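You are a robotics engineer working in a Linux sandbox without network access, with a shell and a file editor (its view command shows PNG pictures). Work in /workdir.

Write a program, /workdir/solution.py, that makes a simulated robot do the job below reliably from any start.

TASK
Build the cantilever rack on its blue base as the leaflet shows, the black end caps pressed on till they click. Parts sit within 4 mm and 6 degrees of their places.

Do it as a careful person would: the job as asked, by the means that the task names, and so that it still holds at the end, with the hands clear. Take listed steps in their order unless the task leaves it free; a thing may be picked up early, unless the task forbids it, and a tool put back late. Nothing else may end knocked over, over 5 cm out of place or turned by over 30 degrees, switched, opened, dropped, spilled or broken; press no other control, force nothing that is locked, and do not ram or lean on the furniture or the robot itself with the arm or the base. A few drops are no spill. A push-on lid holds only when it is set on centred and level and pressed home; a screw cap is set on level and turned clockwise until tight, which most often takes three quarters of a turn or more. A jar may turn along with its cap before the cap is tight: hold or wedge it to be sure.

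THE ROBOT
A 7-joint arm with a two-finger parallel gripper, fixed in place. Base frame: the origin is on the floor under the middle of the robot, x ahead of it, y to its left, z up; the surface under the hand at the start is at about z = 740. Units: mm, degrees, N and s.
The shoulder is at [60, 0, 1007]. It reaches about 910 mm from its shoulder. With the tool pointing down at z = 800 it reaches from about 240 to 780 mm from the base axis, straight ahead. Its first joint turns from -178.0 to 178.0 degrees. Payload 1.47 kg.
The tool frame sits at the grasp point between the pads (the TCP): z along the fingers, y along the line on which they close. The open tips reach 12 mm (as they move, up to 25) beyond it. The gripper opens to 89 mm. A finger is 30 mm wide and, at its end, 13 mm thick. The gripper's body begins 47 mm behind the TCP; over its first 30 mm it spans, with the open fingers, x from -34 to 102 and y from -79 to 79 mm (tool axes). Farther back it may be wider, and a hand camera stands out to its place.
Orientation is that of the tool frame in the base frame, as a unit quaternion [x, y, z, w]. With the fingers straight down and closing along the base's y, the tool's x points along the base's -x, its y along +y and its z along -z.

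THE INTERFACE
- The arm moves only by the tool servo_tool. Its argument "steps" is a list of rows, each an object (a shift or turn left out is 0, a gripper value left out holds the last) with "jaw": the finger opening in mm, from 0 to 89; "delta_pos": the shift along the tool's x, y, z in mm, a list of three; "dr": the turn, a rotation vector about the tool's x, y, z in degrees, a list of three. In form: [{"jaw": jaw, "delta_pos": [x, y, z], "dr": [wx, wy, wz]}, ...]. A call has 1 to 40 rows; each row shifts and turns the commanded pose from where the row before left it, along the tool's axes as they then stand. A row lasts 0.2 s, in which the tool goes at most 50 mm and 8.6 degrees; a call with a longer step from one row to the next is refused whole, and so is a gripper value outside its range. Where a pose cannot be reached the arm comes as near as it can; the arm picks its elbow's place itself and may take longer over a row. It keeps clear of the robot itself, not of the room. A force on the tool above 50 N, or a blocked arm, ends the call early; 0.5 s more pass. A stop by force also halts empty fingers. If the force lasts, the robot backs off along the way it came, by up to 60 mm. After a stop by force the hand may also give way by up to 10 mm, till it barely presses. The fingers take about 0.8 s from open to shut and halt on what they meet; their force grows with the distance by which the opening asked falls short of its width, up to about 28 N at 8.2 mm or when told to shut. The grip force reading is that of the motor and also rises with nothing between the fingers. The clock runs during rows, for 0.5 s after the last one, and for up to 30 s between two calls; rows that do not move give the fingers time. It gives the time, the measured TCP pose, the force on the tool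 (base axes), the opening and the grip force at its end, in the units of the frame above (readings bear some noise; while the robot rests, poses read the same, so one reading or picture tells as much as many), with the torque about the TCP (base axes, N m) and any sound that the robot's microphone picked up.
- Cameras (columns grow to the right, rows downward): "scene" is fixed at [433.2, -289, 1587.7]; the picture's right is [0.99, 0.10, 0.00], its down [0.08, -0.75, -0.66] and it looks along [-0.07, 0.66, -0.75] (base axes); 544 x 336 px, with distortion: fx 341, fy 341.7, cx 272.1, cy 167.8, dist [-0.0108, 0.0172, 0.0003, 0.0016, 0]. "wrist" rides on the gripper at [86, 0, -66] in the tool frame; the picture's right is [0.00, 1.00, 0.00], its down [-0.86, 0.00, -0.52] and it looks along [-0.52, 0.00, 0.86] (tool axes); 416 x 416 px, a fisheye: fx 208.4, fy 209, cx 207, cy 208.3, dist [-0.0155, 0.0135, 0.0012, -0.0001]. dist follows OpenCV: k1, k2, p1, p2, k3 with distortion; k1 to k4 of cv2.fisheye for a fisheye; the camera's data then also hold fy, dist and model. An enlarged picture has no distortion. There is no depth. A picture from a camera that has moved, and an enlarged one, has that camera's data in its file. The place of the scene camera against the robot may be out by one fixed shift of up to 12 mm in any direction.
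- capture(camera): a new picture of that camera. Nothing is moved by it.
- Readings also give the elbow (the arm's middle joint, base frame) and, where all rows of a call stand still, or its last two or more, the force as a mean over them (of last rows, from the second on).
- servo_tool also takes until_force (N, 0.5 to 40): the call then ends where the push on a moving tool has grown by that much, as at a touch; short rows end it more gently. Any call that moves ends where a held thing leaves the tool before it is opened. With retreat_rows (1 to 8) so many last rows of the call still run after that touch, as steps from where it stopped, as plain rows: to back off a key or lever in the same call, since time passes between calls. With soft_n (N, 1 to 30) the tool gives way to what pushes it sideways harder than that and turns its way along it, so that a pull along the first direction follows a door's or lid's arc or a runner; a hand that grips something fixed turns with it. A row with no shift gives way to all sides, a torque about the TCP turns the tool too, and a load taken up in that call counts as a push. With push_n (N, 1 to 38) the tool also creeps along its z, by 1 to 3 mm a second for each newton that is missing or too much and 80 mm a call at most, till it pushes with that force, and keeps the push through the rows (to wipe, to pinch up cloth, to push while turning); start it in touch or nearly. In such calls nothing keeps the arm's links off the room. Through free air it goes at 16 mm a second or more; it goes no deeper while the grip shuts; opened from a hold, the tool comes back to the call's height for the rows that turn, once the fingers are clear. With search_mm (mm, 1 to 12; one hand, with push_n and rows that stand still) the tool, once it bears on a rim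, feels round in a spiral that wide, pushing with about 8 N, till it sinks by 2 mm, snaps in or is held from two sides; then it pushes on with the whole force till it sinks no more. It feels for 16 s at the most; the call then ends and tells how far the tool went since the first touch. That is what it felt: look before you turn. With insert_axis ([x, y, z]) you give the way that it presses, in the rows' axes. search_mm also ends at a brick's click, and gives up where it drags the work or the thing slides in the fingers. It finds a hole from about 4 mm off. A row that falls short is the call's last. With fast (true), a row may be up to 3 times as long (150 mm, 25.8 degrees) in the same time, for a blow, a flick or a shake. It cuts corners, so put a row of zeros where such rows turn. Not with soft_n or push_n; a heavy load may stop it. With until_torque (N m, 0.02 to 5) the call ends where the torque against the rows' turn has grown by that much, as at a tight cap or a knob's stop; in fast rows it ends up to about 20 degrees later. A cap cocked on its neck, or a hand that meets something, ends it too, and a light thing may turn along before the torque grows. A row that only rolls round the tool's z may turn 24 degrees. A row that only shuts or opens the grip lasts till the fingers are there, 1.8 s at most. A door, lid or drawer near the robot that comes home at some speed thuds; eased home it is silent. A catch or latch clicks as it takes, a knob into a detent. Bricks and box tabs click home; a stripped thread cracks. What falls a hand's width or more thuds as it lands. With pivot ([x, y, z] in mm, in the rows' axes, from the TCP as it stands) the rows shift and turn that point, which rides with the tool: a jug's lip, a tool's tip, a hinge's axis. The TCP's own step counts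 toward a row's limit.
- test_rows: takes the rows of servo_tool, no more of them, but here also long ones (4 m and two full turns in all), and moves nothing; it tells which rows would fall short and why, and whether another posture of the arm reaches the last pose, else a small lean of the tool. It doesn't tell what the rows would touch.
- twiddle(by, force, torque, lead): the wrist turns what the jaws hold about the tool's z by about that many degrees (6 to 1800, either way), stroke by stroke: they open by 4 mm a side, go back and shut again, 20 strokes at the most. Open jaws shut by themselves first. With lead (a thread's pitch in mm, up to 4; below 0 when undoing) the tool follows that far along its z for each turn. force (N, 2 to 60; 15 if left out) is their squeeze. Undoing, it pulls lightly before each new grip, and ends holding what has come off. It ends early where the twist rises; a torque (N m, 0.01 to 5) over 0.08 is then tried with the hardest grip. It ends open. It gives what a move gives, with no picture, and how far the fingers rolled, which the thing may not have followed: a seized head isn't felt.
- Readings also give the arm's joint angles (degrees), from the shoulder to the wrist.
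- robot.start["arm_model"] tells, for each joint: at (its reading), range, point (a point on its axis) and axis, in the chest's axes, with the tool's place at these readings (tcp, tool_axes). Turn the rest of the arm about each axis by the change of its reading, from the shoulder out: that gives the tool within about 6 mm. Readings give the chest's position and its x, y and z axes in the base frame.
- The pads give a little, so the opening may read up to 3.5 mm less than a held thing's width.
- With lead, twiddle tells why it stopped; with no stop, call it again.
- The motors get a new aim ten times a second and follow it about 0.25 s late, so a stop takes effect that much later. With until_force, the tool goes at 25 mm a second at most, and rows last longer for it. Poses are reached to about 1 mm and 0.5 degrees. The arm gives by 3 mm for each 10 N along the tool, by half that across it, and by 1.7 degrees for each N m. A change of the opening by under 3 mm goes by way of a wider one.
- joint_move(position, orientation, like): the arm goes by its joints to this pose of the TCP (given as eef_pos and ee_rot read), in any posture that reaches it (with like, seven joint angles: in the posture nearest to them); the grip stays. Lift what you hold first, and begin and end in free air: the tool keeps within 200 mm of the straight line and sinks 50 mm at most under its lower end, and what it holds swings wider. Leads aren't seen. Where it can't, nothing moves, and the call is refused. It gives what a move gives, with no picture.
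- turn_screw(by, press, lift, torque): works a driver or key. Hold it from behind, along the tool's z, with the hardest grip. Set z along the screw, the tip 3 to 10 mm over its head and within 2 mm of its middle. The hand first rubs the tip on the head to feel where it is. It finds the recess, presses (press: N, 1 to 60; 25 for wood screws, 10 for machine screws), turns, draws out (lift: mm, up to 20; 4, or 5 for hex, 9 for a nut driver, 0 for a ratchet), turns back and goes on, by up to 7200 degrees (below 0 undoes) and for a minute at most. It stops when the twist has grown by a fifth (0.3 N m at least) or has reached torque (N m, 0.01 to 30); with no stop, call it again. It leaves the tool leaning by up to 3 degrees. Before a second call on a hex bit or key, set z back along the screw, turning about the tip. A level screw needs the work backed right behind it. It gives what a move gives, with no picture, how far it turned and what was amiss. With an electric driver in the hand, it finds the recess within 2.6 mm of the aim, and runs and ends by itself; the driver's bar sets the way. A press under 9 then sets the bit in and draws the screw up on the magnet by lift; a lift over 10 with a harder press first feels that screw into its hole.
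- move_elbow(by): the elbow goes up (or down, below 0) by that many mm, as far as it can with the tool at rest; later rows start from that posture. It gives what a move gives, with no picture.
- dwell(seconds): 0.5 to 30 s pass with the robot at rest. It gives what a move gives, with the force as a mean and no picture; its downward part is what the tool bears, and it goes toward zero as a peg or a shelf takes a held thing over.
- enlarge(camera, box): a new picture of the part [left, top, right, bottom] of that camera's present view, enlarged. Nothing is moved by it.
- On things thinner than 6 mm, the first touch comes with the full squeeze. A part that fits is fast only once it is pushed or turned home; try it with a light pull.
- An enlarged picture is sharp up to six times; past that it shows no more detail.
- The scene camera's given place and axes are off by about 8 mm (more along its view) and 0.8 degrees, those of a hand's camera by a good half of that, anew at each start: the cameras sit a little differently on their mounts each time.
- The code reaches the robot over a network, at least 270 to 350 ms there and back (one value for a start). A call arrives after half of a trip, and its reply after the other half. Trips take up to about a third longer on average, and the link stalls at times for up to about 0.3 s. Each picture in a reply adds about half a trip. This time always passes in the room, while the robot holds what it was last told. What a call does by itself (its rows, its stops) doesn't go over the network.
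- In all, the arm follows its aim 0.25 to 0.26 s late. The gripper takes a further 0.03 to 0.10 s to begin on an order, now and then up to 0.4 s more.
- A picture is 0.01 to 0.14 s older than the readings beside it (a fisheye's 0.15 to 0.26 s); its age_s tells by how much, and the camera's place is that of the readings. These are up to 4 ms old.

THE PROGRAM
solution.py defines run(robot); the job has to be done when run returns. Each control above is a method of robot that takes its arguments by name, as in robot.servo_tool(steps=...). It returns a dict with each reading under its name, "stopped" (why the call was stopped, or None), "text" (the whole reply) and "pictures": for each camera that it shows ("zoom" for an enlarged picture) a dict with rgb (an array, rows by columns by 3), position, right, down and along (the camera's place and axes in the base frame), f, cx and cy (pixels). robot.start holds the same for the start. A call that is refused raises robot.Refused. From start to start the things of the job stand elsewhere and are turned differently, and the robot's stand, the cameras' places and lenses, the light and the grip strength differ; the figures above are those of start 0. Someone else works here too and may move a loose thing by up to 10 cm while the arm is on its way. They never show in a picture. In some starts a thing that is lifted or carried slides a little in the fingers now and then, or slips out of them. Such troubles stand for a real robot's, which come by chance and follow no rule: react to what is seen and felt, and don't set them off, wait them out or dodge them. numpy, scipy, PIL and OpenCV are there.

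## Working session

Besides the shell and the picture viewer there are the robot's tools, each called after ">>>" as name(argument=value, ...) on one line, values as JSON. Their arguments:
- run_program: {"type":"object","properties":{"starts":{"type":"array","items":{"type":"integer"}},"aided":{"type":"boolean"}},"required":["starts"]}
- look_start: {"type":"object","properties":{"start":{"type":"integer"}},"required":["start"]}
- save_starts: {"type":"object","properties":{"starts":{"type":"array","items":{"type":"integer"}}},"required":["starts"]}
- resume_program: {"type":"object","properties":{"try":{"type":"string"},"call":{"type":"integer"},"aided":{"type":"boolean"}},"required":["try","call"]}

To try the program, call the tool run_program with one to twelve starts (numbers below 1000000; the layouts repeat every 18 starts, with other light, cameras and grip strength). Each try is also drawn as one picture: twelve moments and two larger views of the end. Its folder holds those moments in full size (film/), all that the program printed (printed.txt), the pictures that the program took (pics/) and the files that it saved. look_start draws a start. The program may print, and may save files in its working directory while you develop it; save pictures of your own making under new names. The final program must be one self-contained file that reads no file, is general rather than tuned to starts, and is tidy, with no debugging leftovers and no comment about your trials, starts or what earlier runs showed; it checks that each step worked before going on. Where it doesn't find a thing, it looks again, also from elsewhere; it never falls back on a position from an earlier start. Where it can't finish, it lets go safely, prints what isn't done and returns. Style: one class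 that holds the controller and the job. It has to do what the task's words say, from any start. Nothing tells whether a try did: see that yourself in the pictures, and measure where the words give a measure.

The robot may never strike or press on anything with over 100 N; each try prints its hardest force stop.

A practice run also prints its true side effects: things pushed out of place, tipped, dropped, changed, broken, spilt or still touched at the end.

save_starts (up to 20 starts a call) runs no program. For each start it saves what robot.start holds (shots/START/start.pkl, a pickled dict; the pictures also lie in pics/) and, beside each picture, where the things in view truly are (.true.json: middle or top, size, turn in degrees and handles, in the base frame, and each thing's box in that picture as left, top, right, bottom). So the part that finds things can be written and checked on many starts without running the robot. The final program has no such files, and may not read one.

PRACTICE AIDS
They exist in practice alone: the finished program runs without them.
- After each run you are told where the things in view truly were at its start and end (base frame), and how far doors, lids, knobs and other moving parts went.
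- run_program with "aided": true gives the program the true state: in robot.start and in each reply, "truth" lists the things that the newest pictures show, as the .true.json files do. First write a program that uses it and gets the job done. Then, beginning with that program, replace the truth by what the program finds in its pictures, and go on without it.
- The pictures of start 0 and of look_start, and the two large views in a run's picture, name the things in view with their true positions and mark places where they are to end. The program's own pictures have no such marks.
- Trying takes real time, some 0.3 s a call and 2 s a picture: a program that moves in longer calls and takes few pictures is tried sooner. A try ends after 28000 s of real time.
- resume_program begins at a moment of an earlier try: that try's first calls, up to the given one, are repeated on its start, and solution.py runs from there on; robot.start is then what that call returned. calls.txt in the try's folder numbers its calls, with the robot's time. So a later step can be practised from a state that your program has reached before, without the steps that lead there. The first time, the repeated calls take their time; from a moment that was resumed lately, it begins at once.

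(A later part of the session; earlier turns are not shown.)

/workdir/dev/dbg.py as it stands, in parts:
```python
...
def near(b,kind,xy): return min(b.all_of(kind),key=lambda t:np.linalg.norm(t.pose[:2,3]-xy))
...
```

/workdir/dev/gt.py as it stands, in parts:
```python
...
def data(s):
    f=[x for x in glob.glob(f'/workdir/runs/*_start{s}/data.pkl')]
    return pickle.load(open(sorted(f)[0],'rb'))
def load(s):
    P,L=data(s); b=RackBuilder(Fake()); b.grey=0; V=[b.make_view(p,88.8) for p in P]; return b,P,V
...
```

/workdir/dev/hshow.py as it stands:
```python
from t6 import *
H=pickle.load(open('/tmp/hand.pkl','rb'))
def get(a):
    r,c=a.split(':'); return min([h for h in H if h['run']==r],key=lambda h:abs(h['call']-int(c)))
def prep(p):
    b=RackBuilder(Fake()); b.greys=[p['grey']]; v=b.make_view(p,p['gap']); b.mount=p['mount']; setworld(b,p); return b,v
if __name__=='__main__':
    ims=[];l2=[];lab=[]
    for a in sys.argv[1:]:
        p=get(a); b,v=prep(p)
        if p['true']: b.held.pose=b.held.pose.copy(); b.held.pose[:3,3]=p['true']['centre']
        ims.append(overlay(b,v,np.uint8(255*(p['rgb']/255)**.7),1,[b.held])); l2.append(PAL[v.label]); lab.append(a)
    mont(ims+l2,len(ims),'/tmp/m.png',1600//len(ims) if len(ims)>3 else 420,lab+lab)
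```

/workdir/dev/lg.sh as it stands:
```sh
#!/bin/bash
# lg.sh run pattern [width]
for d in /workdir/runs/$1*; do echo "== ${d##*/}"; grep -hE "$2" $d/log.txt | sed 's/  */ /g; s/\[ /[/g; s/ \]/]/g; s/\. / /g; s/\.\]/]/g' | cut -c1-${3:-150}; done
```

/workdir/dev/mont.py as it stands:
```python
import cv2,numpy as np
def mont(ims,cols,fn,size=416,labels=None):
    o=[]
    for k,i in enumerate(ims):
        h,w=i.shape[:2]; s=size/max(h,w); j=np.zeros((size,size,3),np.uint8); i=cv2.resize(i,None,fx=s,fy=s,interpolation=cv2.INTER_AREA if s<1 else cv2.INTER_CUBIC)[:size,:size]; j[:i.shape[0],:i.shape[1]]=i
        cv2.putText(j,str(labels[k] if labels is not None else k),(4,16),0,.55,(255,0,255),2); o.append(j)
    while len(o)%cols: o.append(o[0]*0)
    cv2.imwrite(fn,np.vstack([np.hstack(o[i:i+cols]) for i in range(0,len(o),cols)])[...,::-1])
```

```bash
cd /workdir/dev; pkill -f t_plan.py; ./lg.sh 019 "grip upright|in \[|felt|STUCK" 150; cat hand_data.py hcases.py hmatch.py | head -120
```

```text
== 019_start111
29 54s grip upright [-0.4 -0.1 0.4 0.9] 0.53 0.63 0.60 T[-0.5 -0.4 -1.3] tilt 0/0 G[-8 0 49]
33 66s grip upright SLID [-3.2 -0 -0.3 -0.5] 0.40 0.67 0.38 T[-3 -0.4 -1] tilt 1/0 G[-8 0 48]
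36 73s grip upright [-0.2 -0.3 -0.2 -0.1] 0.68 0.69 0.47 T[-3.1 -0.6 -0.3] tilt 0/1 G[-8 0 48]
40 79s in [0.5 -1.2 39 0.3 0.1 -0.2] [-0.1 -0.1 -2.6] stopped in row 4: 
41 90s felt [1.4 -2.3 -1.2 0.8 0.3 0.4] [1 -0.5 -1.3] stopped in row 3: it sank and bears again, or is held from two sides; 
61 130s grip upright SLID [-2.4 0.4 -1 -0.4] 0.51 0.74 0.55 T[-2.7 -0.3 -1.1] tilt 1/0 G[-7 1 48]
65 142s grip upright SLID [-1.6 0.1 2.2 -0.7] 0.43 0.59 0.33 T[-2.1 -0.1 -1.4] tilt 1/0 G[-10 1 50]
68 148s grip upright [-0.4 0.1 0 -0.2] 0.65 0.67 0.37 T[-2.5 0.2 -1.8] tilt 0/1 G[-10 0 50]
72 157s in [0.8 -0.3 39.7 -0 0 0.2] [1 -0.2 -3.7] stopped in row 4: 
73 166s felt [1.3 -0.5 0.5 2.9 0.3 0] [-1 -1.1 -2.6] stopped in row 3: it sank and bears again, or is held from two sides; 
112 244s in [0.6 -0.5 0.5 0.1 0 -0.2] [0.7 -0.5 0.8] stopped in row 6: 
== 019_start112
31 61s grip upright [-1.5 0.2 2.7 0.5] 0.39 0.45 0.50 T[0.1 0.9 -1] tilt 0/0 G[8 -1 48]
35 73s grip upright [-0.5 -0.1 1.7 0.3] 0.25 0.30 0.61 T[-0.1 0.1 -0.1] tilt 0/0 G[8 -0 47]
39 83s in [-0.4 0.3 0.3 -0.2 -0.2 0.1] [0.3 0.3 -2.5] stopped in row 14:
56 118s grip upright [-0.4 -0.1 1.3 2.5] 0.85 0.97 0.73 T[-0.6 0 -0.8] tilt 0/0 G[-73 0 84]
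60 131s grip upright SLID [-0.1 -0.1 0.9 2.4] 0.77 0.94 0.79 T[2.7 0.7 2.1] tilt 2/0 G[-74 -1 85]
63 138s grip upright [-0.5 0.1 0.6 0.7] 0.70 0.76 0.65 T[4.2 0.1 2.9] tilt 1/2 G[-75 0 85]
66 143s in [-0.5 0.3 40 0.1 -0 0.3] [0.5 -0.6 -2.2] stopped in row 4: 
67 170s felt [0.5 1 39.9 -0.1 -0.3 -0] [-0.3 -1.1 4.2] None
69 175s STUCK the upright did not go home
72 182s grip upright [-1.1 0.1 0.3 -0.5] 0.75 0.82 0.50 T[1.9 0.8 2.6] tilt 1/3 G[-73 -1 84]
77 192s in [0 -0.8 39.5 0 0.1 0.2] [0.3 1.7 -2.2] stopped in row 4: 
78 215s felt [-0.3 0.2 39.1 0.1 0.3 0.2] [-1.3 -0.7 3.9] None
80 219s STUCK the upright did not go home
84 235s grip upright SLID [-8.8 0 0.8 26.2] 0.48 0.76 0.73 T[-1.9 -0.2 3] tilt 26/26 G[-38 -0 107]
87 246s grip upright SLID [2.7 0 -2.3 -1.9] 0.52 0.73 0.42 T[0.5 1.2 0.9] tilt 2/2 G[-40 -1 107]
90 255s grip upright [0 0 0 0] 0.75 0.75 0.54 T[-0.3 0.8 0.5] tilt 0/0 G[-40 -1 107]
108 291s grip upright [0.4 -0.5 -0.1 -0.6] 0.44 0.46 0.52 T[-0.4 0.6 -0.2] tilt 0/0 G[-25 -0 9]
112 303s grip upright [1.4 0 -0.4 -1.1] 0.43 0.46 0.52 T[-0.7 -0.6 -0.1] tilt 0/0 G[-24 1 9]
115 312s in [0 0.3 0.1 0 -0 -0.1] [-0.1 -0.5 -1.8] stopped in row 14:
141 368s in [1.2 -0.2 -0.8 0.1 0.3 0.4] [0.6 0.2 1.1] stopped in row 6: 
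== 019_start118
28 56s grip upright [-0.6 -0 0.8 0.4] 0.57 0.63 0.72 T[-0.9 -0.6 -0] tilt 0/0 G[1 0 107]
32 68s grip upright [1.8 -0.1 -0.1 -0.4] 0.54 0.61 0.76 T[0.4 -0.6 -0] tilt 0/0 G[-0 0 108]
36 75s in [0.9 0.9 -0.1 0.3 -0.1 0.1] [-0.6 -0.4 -2.2] stopped in row 14:
56 113s grip upright [1.2 -0.4 -3.6 1.1] 0.42 0.46 0.58 T[0.1 0.7 -0.9] tilt 0/0 G[12 -1 92]
59 126s grip upright SLID [-1.6 0 -0 3] 0.28 0.42 0.47 T[2.7 -1.1 -1.3] tilt 3/0 G[11 1 91]
62 134s grip upright [-0 0.1 -0.2 -0.1] 0.42 0.44 0.46 T[2.5 -0.3 -1.2] tilt 0/3 G[11 1 91]
66 140s in [-0.2 0.1 40.9 -0.2 -0 -0.4] [0.3 0.9 -2.6] stopped in row 3: 
67 166s felt [-1.2 0 39.8 -0.2 -0.1 0.8] [0.9 -1.3 4.4] None
69 171s STUCK the upright did not go home
72 178s grip upright [0.9 -0.7 -1.3 -1.1] 0.33 0.46 0.47 T[2.3 -0.7 -0.4] tilt 0/2 G[11 1 90]
75 186s in [0 0.8 40.4 -0.1 0.1 0.1] [0.6 -0.1 -2.6] stopped in row 3: 
76 206s felt [2.5 3.5 22.8 -0.6 0.2 0.1] [-1.6 -1.4 -2.2] stopped in row 3: it sank and bears again, or is held from two sides; 
78 211s STUCK the upright did not go home
83 224s grip upright [0.3 0 -1.8 -1.3] 0.27 0.46 0.50 T[1.2 -0.7 1.3] tilt 1/1 G[12 0 88]
103 261s grip upright SLID [-1.9 0.3 -3.1 -2.9] 0.41 0.63 0.56 T[-2.5 -0.2 -3.9] tilt 2/0 G[-9 1 47]
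107 276s grip upright SLID [10.6 0.2 -10.9 -5.3] 0.45 0.80 0.03 T[6.6 1.1 -19.3] tilt 6/2 G[-10 -1 50]
111 286s grip upright SLID [3.9 0.2 0.7 1.9] 0.48 0.80 0.02 T[15.3 1.2 -22.1] tilt 2/7 G[-14 -0 54]
115 302s grip upright [0.3 0.4 -1.3 -0.4] 0.55 0.85 0.00 T[15.9 -0 -22.5] tilt 0/5 G[-15 1 54]
120 312s in [-0.7 0.2 39.8 -0.2 0.3 0.4] [-0.2 0.1 -3.7] stopped in row 3: 
121 345s felt [-0.8 1.8 38.4 -0 0.6 0.1] [-0.6 0.1 3.8] None
123 353s STUCK the upright did not go home
126 361s grip upright [6.7 0 -3.8 1.2] 0.39 0.29 0.00 T[-1.6 0.5 0.3] tilt 0/0 G[3 0 31]
129 370s in [0.1 -0.7 37.5 -0.1 -0 0.1] [0.3 0.1 -4.2] stopped in row 4: 
130 381s felt [0.4 -1.1 -1.4 0.8 0.1 0.4] [-0.2 0.9 -3] stopped in row 3: it sank and bears again, or is held from two sides; 
216 549s in [-0.6 1.1 0.5 -0.1 0.1 0.2] [-0.2 -0.4 0.9] stopped in row 5: 
== 019_start121
30 59s grip upright [0.7 -0.1 -0.3 -0.2] 0.51 0.54 0.68 T[0.3 0 0.3] tilt 0/0 G[8 -0 47]
34 70s grip upright [1.1 -0.6 -0.8 -0.3] 0.36 0.42 0.74 T[-0.4 -0.5 0.6] tilt 0/0 G[9 1 47]
39 81s in [-0 -0.2 -0.1 -0.1 0.3 -0.3] [-0.4 -0.8 -3.1] stopped in row 14:
61 122s grip upright SLID [6.3 -0.6 1.4 8.9] 0.56 1.11 0.48 T[9.3 -1 3.2] tilt 9/0 G[-12 0 17]
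64 132s grip upright [-9.6 -0.1 0.7 -8.9] 0.33 0.42 0.25 T[9.7 -0.8 3] tilt 0/9 G[-12 0 17]
118 235s grip upright [0.3 -0 -0.5 0.2] 0.57 0.59 0.57 T[0.1 0.7 1] tilt 75/75 G[9 -1 16]
122 249s grip upright [0.9 0.1 -1 -0.3] 0.55 0.59 0.80 T[-0.3 -0.6 0.6] tilt 0/1 G[9 1 16]
142 287s grip upright [0.2 -0.1 -0.1 0] 0.49 0.49 0.29 T[-0.3 0.8 -0.4] tilt 0/0 G[0 -1 28]
146 299s grip upright [0.2 0.2 -0 0] 0.59 0.61 0.69 T[-0.1 0.4 0.6] tilt 0/0 G[1 -1 27]
149 309s in [-0.2 -0.2 2.1 0.1 -0.1 -0.4] [0.4 1.3 -3.2] stopped in row 13:
176 364s in [-0 0.9 -1.2 0.2 -0.3 0.3] [-0.2 -0.8 0.7] stopped in row 6: 
"""Collect in-hand pictures with truth."""
from t6 import *
out=[]
for r in sorted(glob.glob('/workdir/runs/01[67]_*')):
    P,L=pickle.load(open(r+'/data.pkl','rb')); prev=None
    for p in P:
        if 'things' not in p: continue
        h=[t for t in p['things'] if t[2]]
        if not h: prev=None; continue
        k,pose=h[0][:2]; c=[x for x in p['truth'] or [] if x['name'].endswith(k)]
        t=min(c,key=lambda x:np.linalg.norm(x['centre']-pose[:3,3])) if c else None
        if t is not None and np.linalg.norm(t['centre']-pose[:3,3])>40: t=None
        out.append(dict(p,run=r[-8:].split('t')[-1],kind=k,true=t,first=prev is None)); prev=p
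pickle.dump(out,open('/tmp/hand.pkl','wb')); print(len(out))
from hshow import *
def cases():
    out=[]; g0=None
    for p in H:
        if p['first']: g0=None
        if not p['true']: continue
        b,v=prep(p); grip=inverse(v.tool)@b.held.pose; G=moved(inverse(v.tool),np.array([p['true']['centre']]))[0]
        tilt=np.degrees(np.arccos(np.clip(b.held.pose[2,2],-1,1)))
        ok=np.linalg.norm((G-grip[:3,3])[[0,2]])<(3 if p['kind']=='pin' else 1.7) and abs(tilt-p['true']['tilt'])<1.6
        if g0 is None:
            if not ok: continue
            g0=grip; G0=G
            if p['kind']=='pin': g0=g0.copy(); g0[[0,2],3]=G[[0,2]]
        slid=np.linalg.norm((G-G0)[[0,2]])>2.3
        out.append((p['run']+':%d'%p['call'],g0,G,slid))
    return out
if __name__=='__main__':
    C=cases(); pickle.dump(C,open('/tmp/hcases.pkl','wb')); print(len(C),sum(c[3] for c in C))
    from collections import Counter; print(Counter(get(c[0])['kind'] for c in C))
from hshow import *
from multiprocessing import Pool
import os
Q=dict(c=.02,s0=.02,cross=3.,reg=.3,neg=.25,pen=.004,crease=1.,al=2.5,norm=.7,run=1.5,shr=.2); Q.update(eval('dict(%s)'%os.environ.get('Q','')))
def edge_maps(view):
    light=np.log(view.tone+Q['c']); maps=[]
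    for axis,sig in enumerate(((Q['al'],.8),(.8,Q['al']))):
        slope=np.linalg.norm(np.gradient(cv2.GaussianBlur(light,(0,0),sigmaX=sig[0],sigmaY=sig[1]),axis=axis),axis=2)
        ridge=np.maximum(slope-cv2.blur(slope,(1,11)[::1-2*axis]),0)
        peak=cv2.dilate(ridge,np.ones((11,1)[::1-2*axis],np.uint8))
        maps.append(ridge/(peak+Q['s0']))
    return maps
def unhidden(form,origins,points):
    pace=1/((origins[:,None]-points).astype(np.float32)+1e-6); free=True
    for bx in form.boxes:
        mid=(bx[:3,3]-points).astype(np.float32)*pace; half=(halves(bx)-1.6).astype(np.float32)*np.abs(pace)
        lo,hi=mid-half,mid+half
        en=np.maximum(np.maximum(lo[...,0],lo[...,1]),lo[...,2]); le=np.minimum(np.minimum(hi[...,0],hi[...,1]),hi[...,2])
        free=free&((en>le)|(en<0))
    return free
def sample(im,px): return cv2.remap(im,px.astype(np.float32),None,cv2.INTER_LINEAR)
def merits(kind,view,mount,grips,maps,votes,shown,tol):
    form=SHAPES[kind]; poses=inverse(mount)@grips; origins=inverse(poses)[:,:3,3]
    def pix(points):
        l=moved(poses,points); d=np.maximum(l[...,2],15); return l[...,:2]/d[...,None]*view.f+view.centre,d
    cross=np.abs(form.tangent@grips[0,1,:3])>.7
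    on=np.flatnonzero(cross|(np.arange(len(cross))%3==0))
    pts=form.edge[on]-Q['shr']*form.sides[on].sum(1); px,d=pix(pts); facing=np.einsum('mkj,nj->nmk',form.sides[on],origins)-np.einsum('mkj,mj->mk',form.sides[on],form.edge[on])
    sharp=np.einsum('mj,mj->m',form.sides[on,0],form.sides[on,1])<.5
    sil=facing[...,0]*facing[...,1]<0
    run=np.linalg.norm(pix(pts+form.tangent[on])[0]-px,axis=2)*100/view.f
    w=np.where(sil,1,Q['crease']*((facing[...,0]>0)&sharp))*unhidden(form,origins,form.edge[on])*sample(shown,px)*np.where(cross[on],Q['cross'],3)*np.minimum(run,Q['run'])
    r=int(tol*view.f/100); e=[sample(cv2.dilate(m,np.ones((2*r+1,)*2,np.uint8)),px) for m in maps]
    E=(w*(np.where(cross[on],e[0],e[1])-Q['neg'])).sum(1); 
    on=np.arange(0,len(form.face),len(form.face)//300+1); on=on[form.colours[form.face_piece[on]]!=GREY]
    px,d=pix(form.face[on]); ray=origins[:,None]-form.face[on]; r=np.linalg.norm(ray,axis=2); cos=np.einsum('mj,nmj->nm',form.normal[on],ray)/r
    a=np.maximum(cos,0)*form.area[on]*unhidden(form,origins,form.face[on])*(100/r)**2*sample(shown,px)
    v=sample(votes,px); R=(a*np.where(v<0,v*np.clip(cos*2.5,0,1),v)).sum(1)
    k=Q['norm']; W,A=w.sum(1),a.sum(1)
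    return E/(k*W+(1-k)*W[0]+5)+Q['reg']*R/(k*A+(1-k)*A[0]+20),E/(W+5),R/(A+20)
def measure(b,view,firm):
    kind=b.held.kind; pad=shift(z=12); rnd=np.random.default_rng(0); form=SHAPES[kind]
    eye=view.tool@b.mount; maps=edge_maps(view); shown=np.float32(~outline_mask(view,eye,view.hand[-2:],2))
    table=VOTES[form.colours[0]].copy()
    if kind!='cap': table[[BLACK,OTHER,WOOD]]=-.1,-.2,-.2
    votes=np.float32(table[view.label]); votes[outline_mask(view,eye,view.hand[:-2],0)&(view.label==BLACK)]=0 if kind=='cap' else -.3
    def grips(S):
        T=np.tile(np.eye(4),(len(S),1,1)); c,s=np.cos(np.radians(S[:,3])),np.sin(np.radians(S[:,3])); T[:,0,0]=T[:,2,2]=c; T[:,0,2]=s; T[:,2,0]=-s; T[:,:3,3]=S[:,:3]
        return pad@T@inverse(pad)@firm
    def climb(S,stages,pen):
        for sp,n,tol in stages:
            S=np.vstack([np.zeros(4),S,np.repeat(S,n,0)+rnd.normal(size=(len(S)*n,4))*sp])
            m,E,R=merits(kind,view,b.mount,grips(S),maps,votes,shown,tol); m=m-pen*np.linalg.norm(S*(1,3,1,.7),axis=1)
            o=np.argsort(-m)[:20]; S=S[o]
        return S[0],m[o[0]],E[o[0]],R[o[0]]
    s0=climb(np.zeros((1,4)),[((.6,.3,.6,.4),100,.3)],.03)
    s1=climb(np.c_[np.zeros((5,3)),[-35,-12,0,12,35]],[((6,0,6,9),400,1.8),((1.5,.2,1.5,1.5),30,.9),((.7,.2,.7,.7),30,.3),((.4,.2,.4,.4),20,.3)],Q['pen'])
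    return s0,s1,grips(s0[0][None])[0],grips(s1[0][None])[0]
def one(c):
    name,g0,G,slid=c; p=get(name); b,v=prep(p); rnd=np.random.default_rng(p['call']); out=[]
    s0,s1,ga,gb=measure(b,v,g0); out.append((name,p['kind'],'real' if slid else 'firm',s0,s1,(gb[:3,3]-G)[[0,2]],(ga[:3,3]-G)[[0,2]],0))
    if not slid:
        a=rnd.uniform(0,6.3); r=rnd.uniform(3,12); th=rnd.normal()*4
        f=shift(r*np.cos(a),0,12+r*np.sin(a))@turn(y=th)@shift(z=-12)@g0
        s0,s1,ga,gb=measure(b,v,f); out.append((name,p['kind'],'made',s0,s1,(gb[:3,3]-g0[:3,3])[[0,2]],(ga[:3,3]-g0[:3,3])[[0,2]],np.linalg.norm(difference(g0,gb)[3:])))
    return out
def report(R):
    for kind in ('tie','arm','upright','pin'):
        for t in ('firm','real','made'):
            r=[x for x in R if x[1]==kind and x[2]==t]
            if not r: continue
            gain=np.array([x[4][1]-x[3][1] for x in r]); err=np.array([np.linalg.norm(x[5]) for x in r]); 
            print(kind,t,len(r),np.median([x[5] for x in r],0).round(1),'gain',np.percentile(gain,[0,10,50,90,100]),'err',np.percentile(err,[50,75,90,100]),'ang',np.percentile([x[7] for x in r],[50,90]).round(1))
if __name__=='__main__':
    C=pickle.load(open('/tmp/hcases.pkl','rb')); C=[c for k,c in enumerate(C) if get(c[0])['kind']!='tie' or k%3==0]; t=time.time()
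    with Pool(2) as p: R=sum(p.map(one,C),[])
    pickle.dump(R,open('/tmp/hres.pkl','wb')); report(R); print(time.time()-t)
```

```bash
cd /workdir/dev; ls ../runs | tr '\n' ' '; ls ../runs/019_start111; cat > moves.py <<'E'
import pickle,glob,numpy as np,sys
np.set_printoptions(suppress=True,precision=0)
for r in sorted(glob.glob('/workdir/runs/%s*'%sys.argv[1])):
    try: P,L=pickle.load(open(r+'/data.pkl','rb'))
    except Exception as e: continue
    last={}; near={}; tcp=None
    for i,l in enumerate(L):
        if 'eef_pos' in l:
            tcp=np.array(l['eef_pos'])
            for n,(c,j,y) in last.items(): near[n]=min(near.get(n,1e9),np.linalg.norm(tcp-c))
        for t in l.get('truth') or []:
            n=t['name']; c=np.array(t['centre'])
            if n in last and np.linalg.norm(c-last[n][0])>8 and near.get(n,0)>130: print(r[-12:],n,last[n][1],i,last[n][0],c-last[n][0],'yaw',round(t['yaw']-last[n][2]),'nearest %d'%near[n])
            last[n]=(c,i,t['yaw']); near[n]=np.linalg.norm(tcp-c) if tcp is not None else 1e9
E
python3 moves.py 01 | head -40
```

```text
002_start14 003_start14 004_start14 005_start14 006_start14 007_start18 007_start19 007_start20 007_start21 007_start22 007_start23 007_start24 007_start25 007_start26 008_start18 009_start36 009_start37 009_start38 009_start39 009_start40 009_start41 009_start42 009_start43 009_start44 010_start45 010_start47 011_start46 011_start48 011_start49 011_start50 011_start51 011_start52 011_start53 011_start54 011_start55 011_start56 011_start57 011_start58 012_start59 012_start60 012_start61 012_start62 013_start63 013_start64 013_start65 013_start66 014_start72 015_start72 016_start74 016_start81 016_start86 016_start90 017_start103 017_start105 017_start107 017_start108 018_start0 019_start111 019_start112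 019_start118 019_start121 calls.txt
data.pkl
film
film.png
log.txt
pics
printed.txt
snap
solution.py
/014_start72 blue upright 0 0 [705. 274. 860.] [-103.   49.   18.] yaw -95 nearest 544
/014_start72 orange arm 0 0 [ -5. 618. 774.] [ 27. -49.   0.] yaw 0 nearest 474
/014_start72 yellow stop pin 0 0 [468. 388. 759.] [ -55. -351.    0.] yaw 149 nearest 423
/014_start72 orange arm 0 0 [ 22. 569. 774.] [-80.  95. -24.] yaw 210 nearest 441
/014_start72 yellow stop pin 0 0 [413.  37. 759.] [-63.  71.   0.] yaw -339 nearest 547
/014_start72 orange arm 0 0 [-58. 664. 750.] [195.  40.  23.] yaw -186 nearest 540
/014_start72 yellow stop pin 0 0 [350. 108. 759.] [-56.  95.   0.] yaw 310 nearest 484
/014_start72 orange arm 0 0 [137. 704. 773.] [  10. -137.    1.] yaw 22 nearest 465
/014_start72 yellow stop pin 0 0 [294. 203. 759.] [327. -54.   0.] yaw -165 nearest 420
/014_start72 orange arm 0 0 [147. 567. 774.] [-159.  -98.  -28.] yaw 168 nearest 391
/014_start72 yellow stop pin 0 0 [621. 149. 759.] [-93.  32.   0.] yaw -139 nearest 583
/014_start72 blue upright 0 1 [602. 323. 878.] [103. -49. -18.] yaw 95 nearest 270
/014_start72 blue upright 1 1 [705. 274. 860.] [-103.   49.   18.] yaw -95 nearest 363
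/014_start72 orange arm 0 1 [-12. 469. 746.] [  7. 149.  28.] yaw -214 nearest 458
/014_start72 yellow stop pin 0 1 [528. 181. 759.] [-60. 207.   0.] yaw 184 nearest 287
/014_start72 orange arm 1 1 [ -5. 618. 774.] [ 27. -49.   0.] yaw 0 nearest 564
/014_start72 yellow stop pin 1 1 [468. 388. 759.] [ -55. -351.    0.] yaw 149 nearest 285
/014_start72 orange arm 1 1 [ 22. 569. 774.] [-80.  95. -24.] yaw 210 nearest 514
/014_start72 yellow stop pin 1 1 [413.  37. 759.] [-63.  71.   0.] yaw -339 nearest 315
/014_start72 orange arm 1 1 [-58. 664. 750.] [195.  40.  23.] yaw -186 nearest 638
/014_start72 yellow stop pin 1 1 [350. 108. 759.] [-56.  95.   0.] yaw 310 nearest 268
/014_start72 orange arm 1 1 [137. 704. 773.] [  10. -137.    1.] yaw 22 nearest 551
/014_start72 yellow stop pin 1 1 [294. 203. 759.] [327. -54.   0.] yaw -165 nearest 243
/014_start72 orange arm 1 1 [147. 567. 774.] [-159.  -98.  -28.] yaw 168 nearest 440
/014_start72 yellow stop pin 1 1 [621. 149. 759.] [-93.  32.   0.] yaw -139 nearest 356
/014_start72 blue upright 1 2 [602. 323. 878.] [103. -49. -18.] yaw 95 nearest 270
/014_start72 blue upright 2 2 [705. 274. 860.] [-103.   49.   18.] yaw -95 nearest 363
/014_start72 orange arm 1 2 [-12. 469. 746.] [  7. 149.  28.] yaw -214 nearest 498
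/014_start72 yellow stop pin 1 2 [528. 181. 759.] [-60. 207.   0.] yaw 184 nearest 287
/014_start72 orange arm 2 2 [ -5. 618. 774.] [ 27. -49.   0.] yaw 0 nearest 563
/014_start72 yellow stop pin 2 2 [468. 388. 759.] [ -55. -351.    0.] yaw 149 nearest 285
/014_start72 orange arm 2 2 [ 22. 569. 774.] [-80.  95. -24.] yaw 210 nearest 514
/014_start72 yellow stop pin 2 2 [413.  37. 759.] [-63.  71.   0.] yaw -339 nearest 315
/014_start72 orange arm 2 2 [-58. 664. 750.] [195.  40.  23.] yaw -186 nearest 637
/014_start72 yellow stop pin 2 2 [350. 108. 759.] [-56.  95.   0.] yaw 310 nearest 269
/014_start72 orange arm 2 2 [137. 704. 773.] [  10. -137.    1.] yaw 22 nearest 551
/014_start72 yellow stop pin 2 2 [294. 203. 759.] [327. -54.   0.] yaw -165 nearest 243
/014_start72 orange arm 2 2 [147. 567. 774.] [-159.  -98.  -28.] yaw 168 nearest 439
/014_start72 yellow stop pin 2 2 [621. 149. 759.] [-93.  32.   0.] yaw -139 nearest 357
/014_start72 blue upright 2 3 [602. 323. 878.] [103. -49. -18.] yaw 95 nearest 270Traceback (most recent call last):
  File "/workdir/dev/moves.py", line 13, in <module>
    if n in last and np.linalg.norm(c-last[n][0])>8 and near.get(n,0)>130: print(r[-12:],n,last[n][1],i,last[n][0],c-last[n][0],'yaw',round(t['yaw']-last[n][2]),'nearest %d'%near[n])
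                                                                           ~~~~~^^^^^^^^^^^^^^^^^^^^^^^^^^^^^^^^^^^^^^^^^^^^^^^^^^^^^^^^^^^^^^^^^^^^^^^^^^^^^^^^^^^^^^^^^^^^^^^^^^^^^^
BrokenPipeError: [Errno 32] Broken pipe
```

```bash
cd /workdir/dev; cat > moves.py <<'E'
import pickle,glob,numpy as np,sys
from collections import defaultdict
np.set_printoptions(suppress=True,precision=0)
CNT={'blue upright':2,'orange arm':6,'yellow stop pin':6}
for r in sorted(glob.glob('/workdir/runs/%s*'%sys.argv[1])):
    try: P,L=pickle.load(open(r+'/data.pkl','rb'))
    except Exception as e: continue
    seen=defaultdict(list); tcps=[np.zeros(3)]
    for i,l in enumerate(L):
        if 'eef_pos' in l: tcps.append(np.array(l['eef_pos']))
        for t in l.get('truth') or []:
            n=t['name']; c=np.array(t['centre'])
            if np.linalg.norm(np.array(tcps[-6:])-c,axis=1).min()<140 and len(seen[n])>=CNT.get(n,1): seen[n].append(c); continue
            if not seen[n] or np.linalg.norm(np.array(seen[n])-c,axis=1).min()>8:
                if len(seen[n])>=CNT.get(n,1): print(r[-12:],n,i,c,'from nearest',c-min(seen[n],key=lambda x:np.linalg.norm(x-c)),'tcp',tcps[-1],l['time'] if 'time' in l else '')
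                seen[n].append(c)
E
python3 moves.py 01 | head -30
```

```text
/016_start74 green back tie 0 [466. 509. 762.] from nearest [-194.  133.   15.] tcp [ 437.  308. 1119.] 1.5
017_start103 blue upright 222 [376. 456. 882.] from nearest [ 8. -3.  0.] tcp [302. 691. 771.] 465.4
017_start103 green back tie 222 [287. 485. 817.] from nearest [8. 3. 1.] tcp [302. 691. 771.] 465.4
017_start105 orange arm 1146 [467. -95. 770.] from nearest [13. 11. -4.] tcp [ 571. -199.  958.] 2232.5
017_start105 green back tie 1146 [574. -92. 748.] from nearest [  43.   24. -149.] tcp [ 571. -199.  958.] 2232.5
017_start105 orange arm 1646 [568.  10. 756.] from nearest [  9. -55.   6.] tcp [517. -90. 980.] 3136.2
017_start105 orange arm 1647 [587.   3. 750.] from nearest [19. -7. -6.] tcp [517. -90. 979.] 3137.2
019_start121 blue upright 66 [429. 382. 791.] from nearest [-64.  89. -69.] tcp [494. 292. 881.] 116.4
```

```bash
cd /workdir/dev; cp -r src src_ctx6; cat gt.py; cat dv.py | head -40; python3 - <<'E'
import pickle,collections,numpy as np
for s in range(45,63):
    th=pickle.load(open(f'/workdir/dev/gt/{s}.pkl','rb'))[0]
    c=collections.Counter(k for k,p in th)
    print(s%18,[k[:3] for k in c if 'holder' in k],[p[:3,3].astype(int).tolist() for k,p in th if k=='cap'])
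E
```

```text
from dv import *
def data(s):
    f=[x for x in glob.glob(f'/workdir/runs/*_start{s}/data.pkl')]
    return pickle.load(open(sorted(f)[0],'rb'))
def load(s):
    P,L=data(s); b=RackBuilder(Fake()); b.grey=0; V=[b.make_view(p,88.8) for p in P]; return b,P,V
def cands(t):
    if t['tilt']==0: return [frame(turn(z=t['yaw'])[:3,:3],t['centre'])]
    out=[]; bb=CORNERS*t['size']/2
    for c in np.arange(0,360,2):
        R0=(turn(y=t['tilt'])@turn(z=c))[:3,:3]
        if abs(np.ptp((bb@R0.T)[:,2])-np.ptp(t['foot_top_z']))>2.5: continue
        for a in ([t['yaw']-np.degrees(np.arctan2(R0[1,0],R0[0,0]))] if abs(R0[2,0])<.9 else range(0,360,4)):
            p=frame(turn(z=a)[:3,:3]@R0,t['centre'])
            if moved(p,SHAPES[t['kind']].corners)[:,2].min()>736 or t['centre'][2]<748: out.append(p)
    return out
def make(s):
    b,P,V=load(s); T=truth(s); b.map_table(V[:3])
    t=[t for t in T if t['kind']=='base'][0]; base=b.add('base',shift(*t['centre'][:2],740)@turn(z=t['yaw']))
    b.calibrate(V[3:],[base],(10,6,4,3,2,2,2))
    for t in T:
        if t['kind']=='base': continue
        C=cands(t); S=b.sights(b.best_views(V[3:],np.array(t['centre']),6),np.array(t['centre']),SHAPES[t['kind']].reach)
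        if not C: print(s,'no cand',t); continue
        sc=np.array([b.coverage(t['kind'],p,S[:4])[:,2].sum() for p in C])
        F=[b.fit(t['kind'],C[k],S,(4,3,2),firmness((.15,.15,.15,.5,.5,.5))) for k in np.argsort(-sc)[:6]]
        p,sh=max(F,key=lambda f:f[1]*(1+max(0,b.coverage(t['kind'],f[0],S)[:,2].sum())))
        x=b.add(t['kind'],p); x.share=sh
    for g in (('arm holder',),('tie holder','upright holder','pin holder'),('tie',),('cap',),('arm',),('pin',)): b.find(V[3:],*g)
    print(s,s%18,difference(CAMERA,b.mount),[(x.kind,float(round(x.share,2))) for x in b.things if getattr(x,'share',1)<.55],*compare(b,s),flush=True)
    pickle.dump(([(x.kind,x.pose) for x in b.things],b.mount,b.grey),open(f'/workdir/dev/gt/{s}.pkl','wb'))
if __name__=='__main__':
    from multiprocessing import Pool
    with Pool(2) as p: p.map(make,list(map(int,sys.argv[1:])),1)
def world(s):
    b,P,V=load(s); th,b.mount,_=pickle.load(open(f'/workdir/dev/gt/{s}.pkl','rb'))
    for k,p in th: b.add(k,p)
    return b,P,V
import sys,pickle,time,json,glob; sys.path.insert(0,'/workdir/dev')
from rack import *
import rack
from mont import mont
np.set_printoptions(suppress=True,precision=2,linewidth=170)
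PAL=np.array([[170,170,170],[0,60,255],[0,200,0],[255,90,0],[255,255,0],[0,0,0],[200,160,110],[90,0,90],[255,255,255],[0,255,255],[255,0,255]],np.uint8)
def truth(L):
    th={}
    for f in sorted(glob.glob(f'/workdir/shots/{L%18}/pics/*.true.json')):
        for t in json.load(open(f))['things']: th[(t['name'],tuple(t['centre']))]=t
    return [dict(t,kind=t['name'].split()[-1]) for t in th.values()]
def overlay(b,view,rgb,z=2,things=None):
    im=cv2.resize(rgb,None,fx=z,fy=z,interpolation=cv2.INTER_CUBIC)
    for t in things or b.things:
        S=b.sights([view],t.kind,t.pose,t); L=inverse(t.pose)
        if not S: continue
        (v,eye,boxes,cols),=S
        pts,out,off,found,g,_=match_edges(SHAPES[t.kind],L@eye,view,2,(L@boxes,cols))
        for u,f in zip(project(view,L@eye,pts)[0],found&(abs(off)<.5+.7*g)):
            cv2.circle(im,(int(((u[0]+.5)*z-.5)*8),int(((u[1]+.5)*z-.5)*8)),8,(0,255,255) if f else (255,0,255),-1,cv2.LINE_AA,3)
    return im
def compare(b,L):
    out=[]
    for t in truth(L):
        c=[x for x in b.all_of(t['kind'])]
        if not c: out.append(t['kind']+':none'); continue
        ctr=lambda x:(x.pose@[0,0,31 if x.kind=='base' else 0,1])[:3]
        x=min(c,key=lambda x:np.linalg.norm(ctr(x)-t['centre'])); d=np.linalg.norm(ctr(x)-t['centre']); tilt=np.degrees(np.arccos(np.clip(x.pose[2,2],-1,1)))
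        if d>2.2 or abs(tilt-t['tilt'])>5: out.append('%s@%s d%.1f tilt %d/%d'%(t['kind'],[int(v) for v in t['centre']],d,tilt,t['tilt']))
    miss={k:s.count-len(b.all_of(k)) for k,s in SHAPES.items() if len(b.all_of(k))!=s.count}
    return miss,out
class Fake: start=dict(ee_rot=[0,1,0,0],eef_pos=[0,0,0],finger_gap=88.8)
9 ['arm', 'upr', 'tie', 'pin'] [[608, 335, 747], [400, 87, 751]]
10 ['arm', 'upr', 'pin'] [[604, -34, 749], [515, 37, 749]]
11 ['arm', 'upr', 'tie', 'pin'] [[310, -728, 749], [374, -668, 749]]
12 ['arm', 'upr', 'tie', 'pin'] [[479, 311, 753]]
13 ['arm', 'upr', 'tie', 'pin'] [[62, 235, 749], [582, 295, 749]]
14 ['arm', 'upr', 'tie', 'pin'] [[572, 54, 750], [389, 92, 749]]
15 ['arm', 'upr', 'tie', 'pin'] [[292, -648, 747], [254, -467, 748]]
16 ['arm', 'upr', 'tie', 'pin'] [[248, 286, 748], [429, 703, 752]]
17 ['arm', 'upr', 'tie', 'pin'] [[438, -189, 749], [385, -152, 750]]
0 ['arm', 'upr', 'tie', 'pin'] [[328, 154, 749], [562, 48, 747]]
1 ['arm', 'upr', 'pin'] [[753, 18, 748], [811, 295, 748]]
2 ['arm', 'upr', 'tie', 'pin'] [[519, 34, 748], [645, 99, 749]]
3 ['arm', 'upr', 'tie', 'pin'] [[476, 386, 754], [16, 292, 757]]
4 ['arm', 'upr', 'tie', 'pin'] [[616, 340, 747], [-353, 398, 749]]
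5 ['arm', 'upr', 'pin'] [[509, 289, 749], [438, 568, 750]]
6 ['arm', 'upr'] [[671, 20, 748], [629, 55, 753]]
7 ['arm', 'upr', 'pin'] [[287, 247, 754], [446, -62, 749]]
8 ['arm', 'upr', 'tie', 'pin'] [[367, -35, 748], [714, 99, 749]]
```

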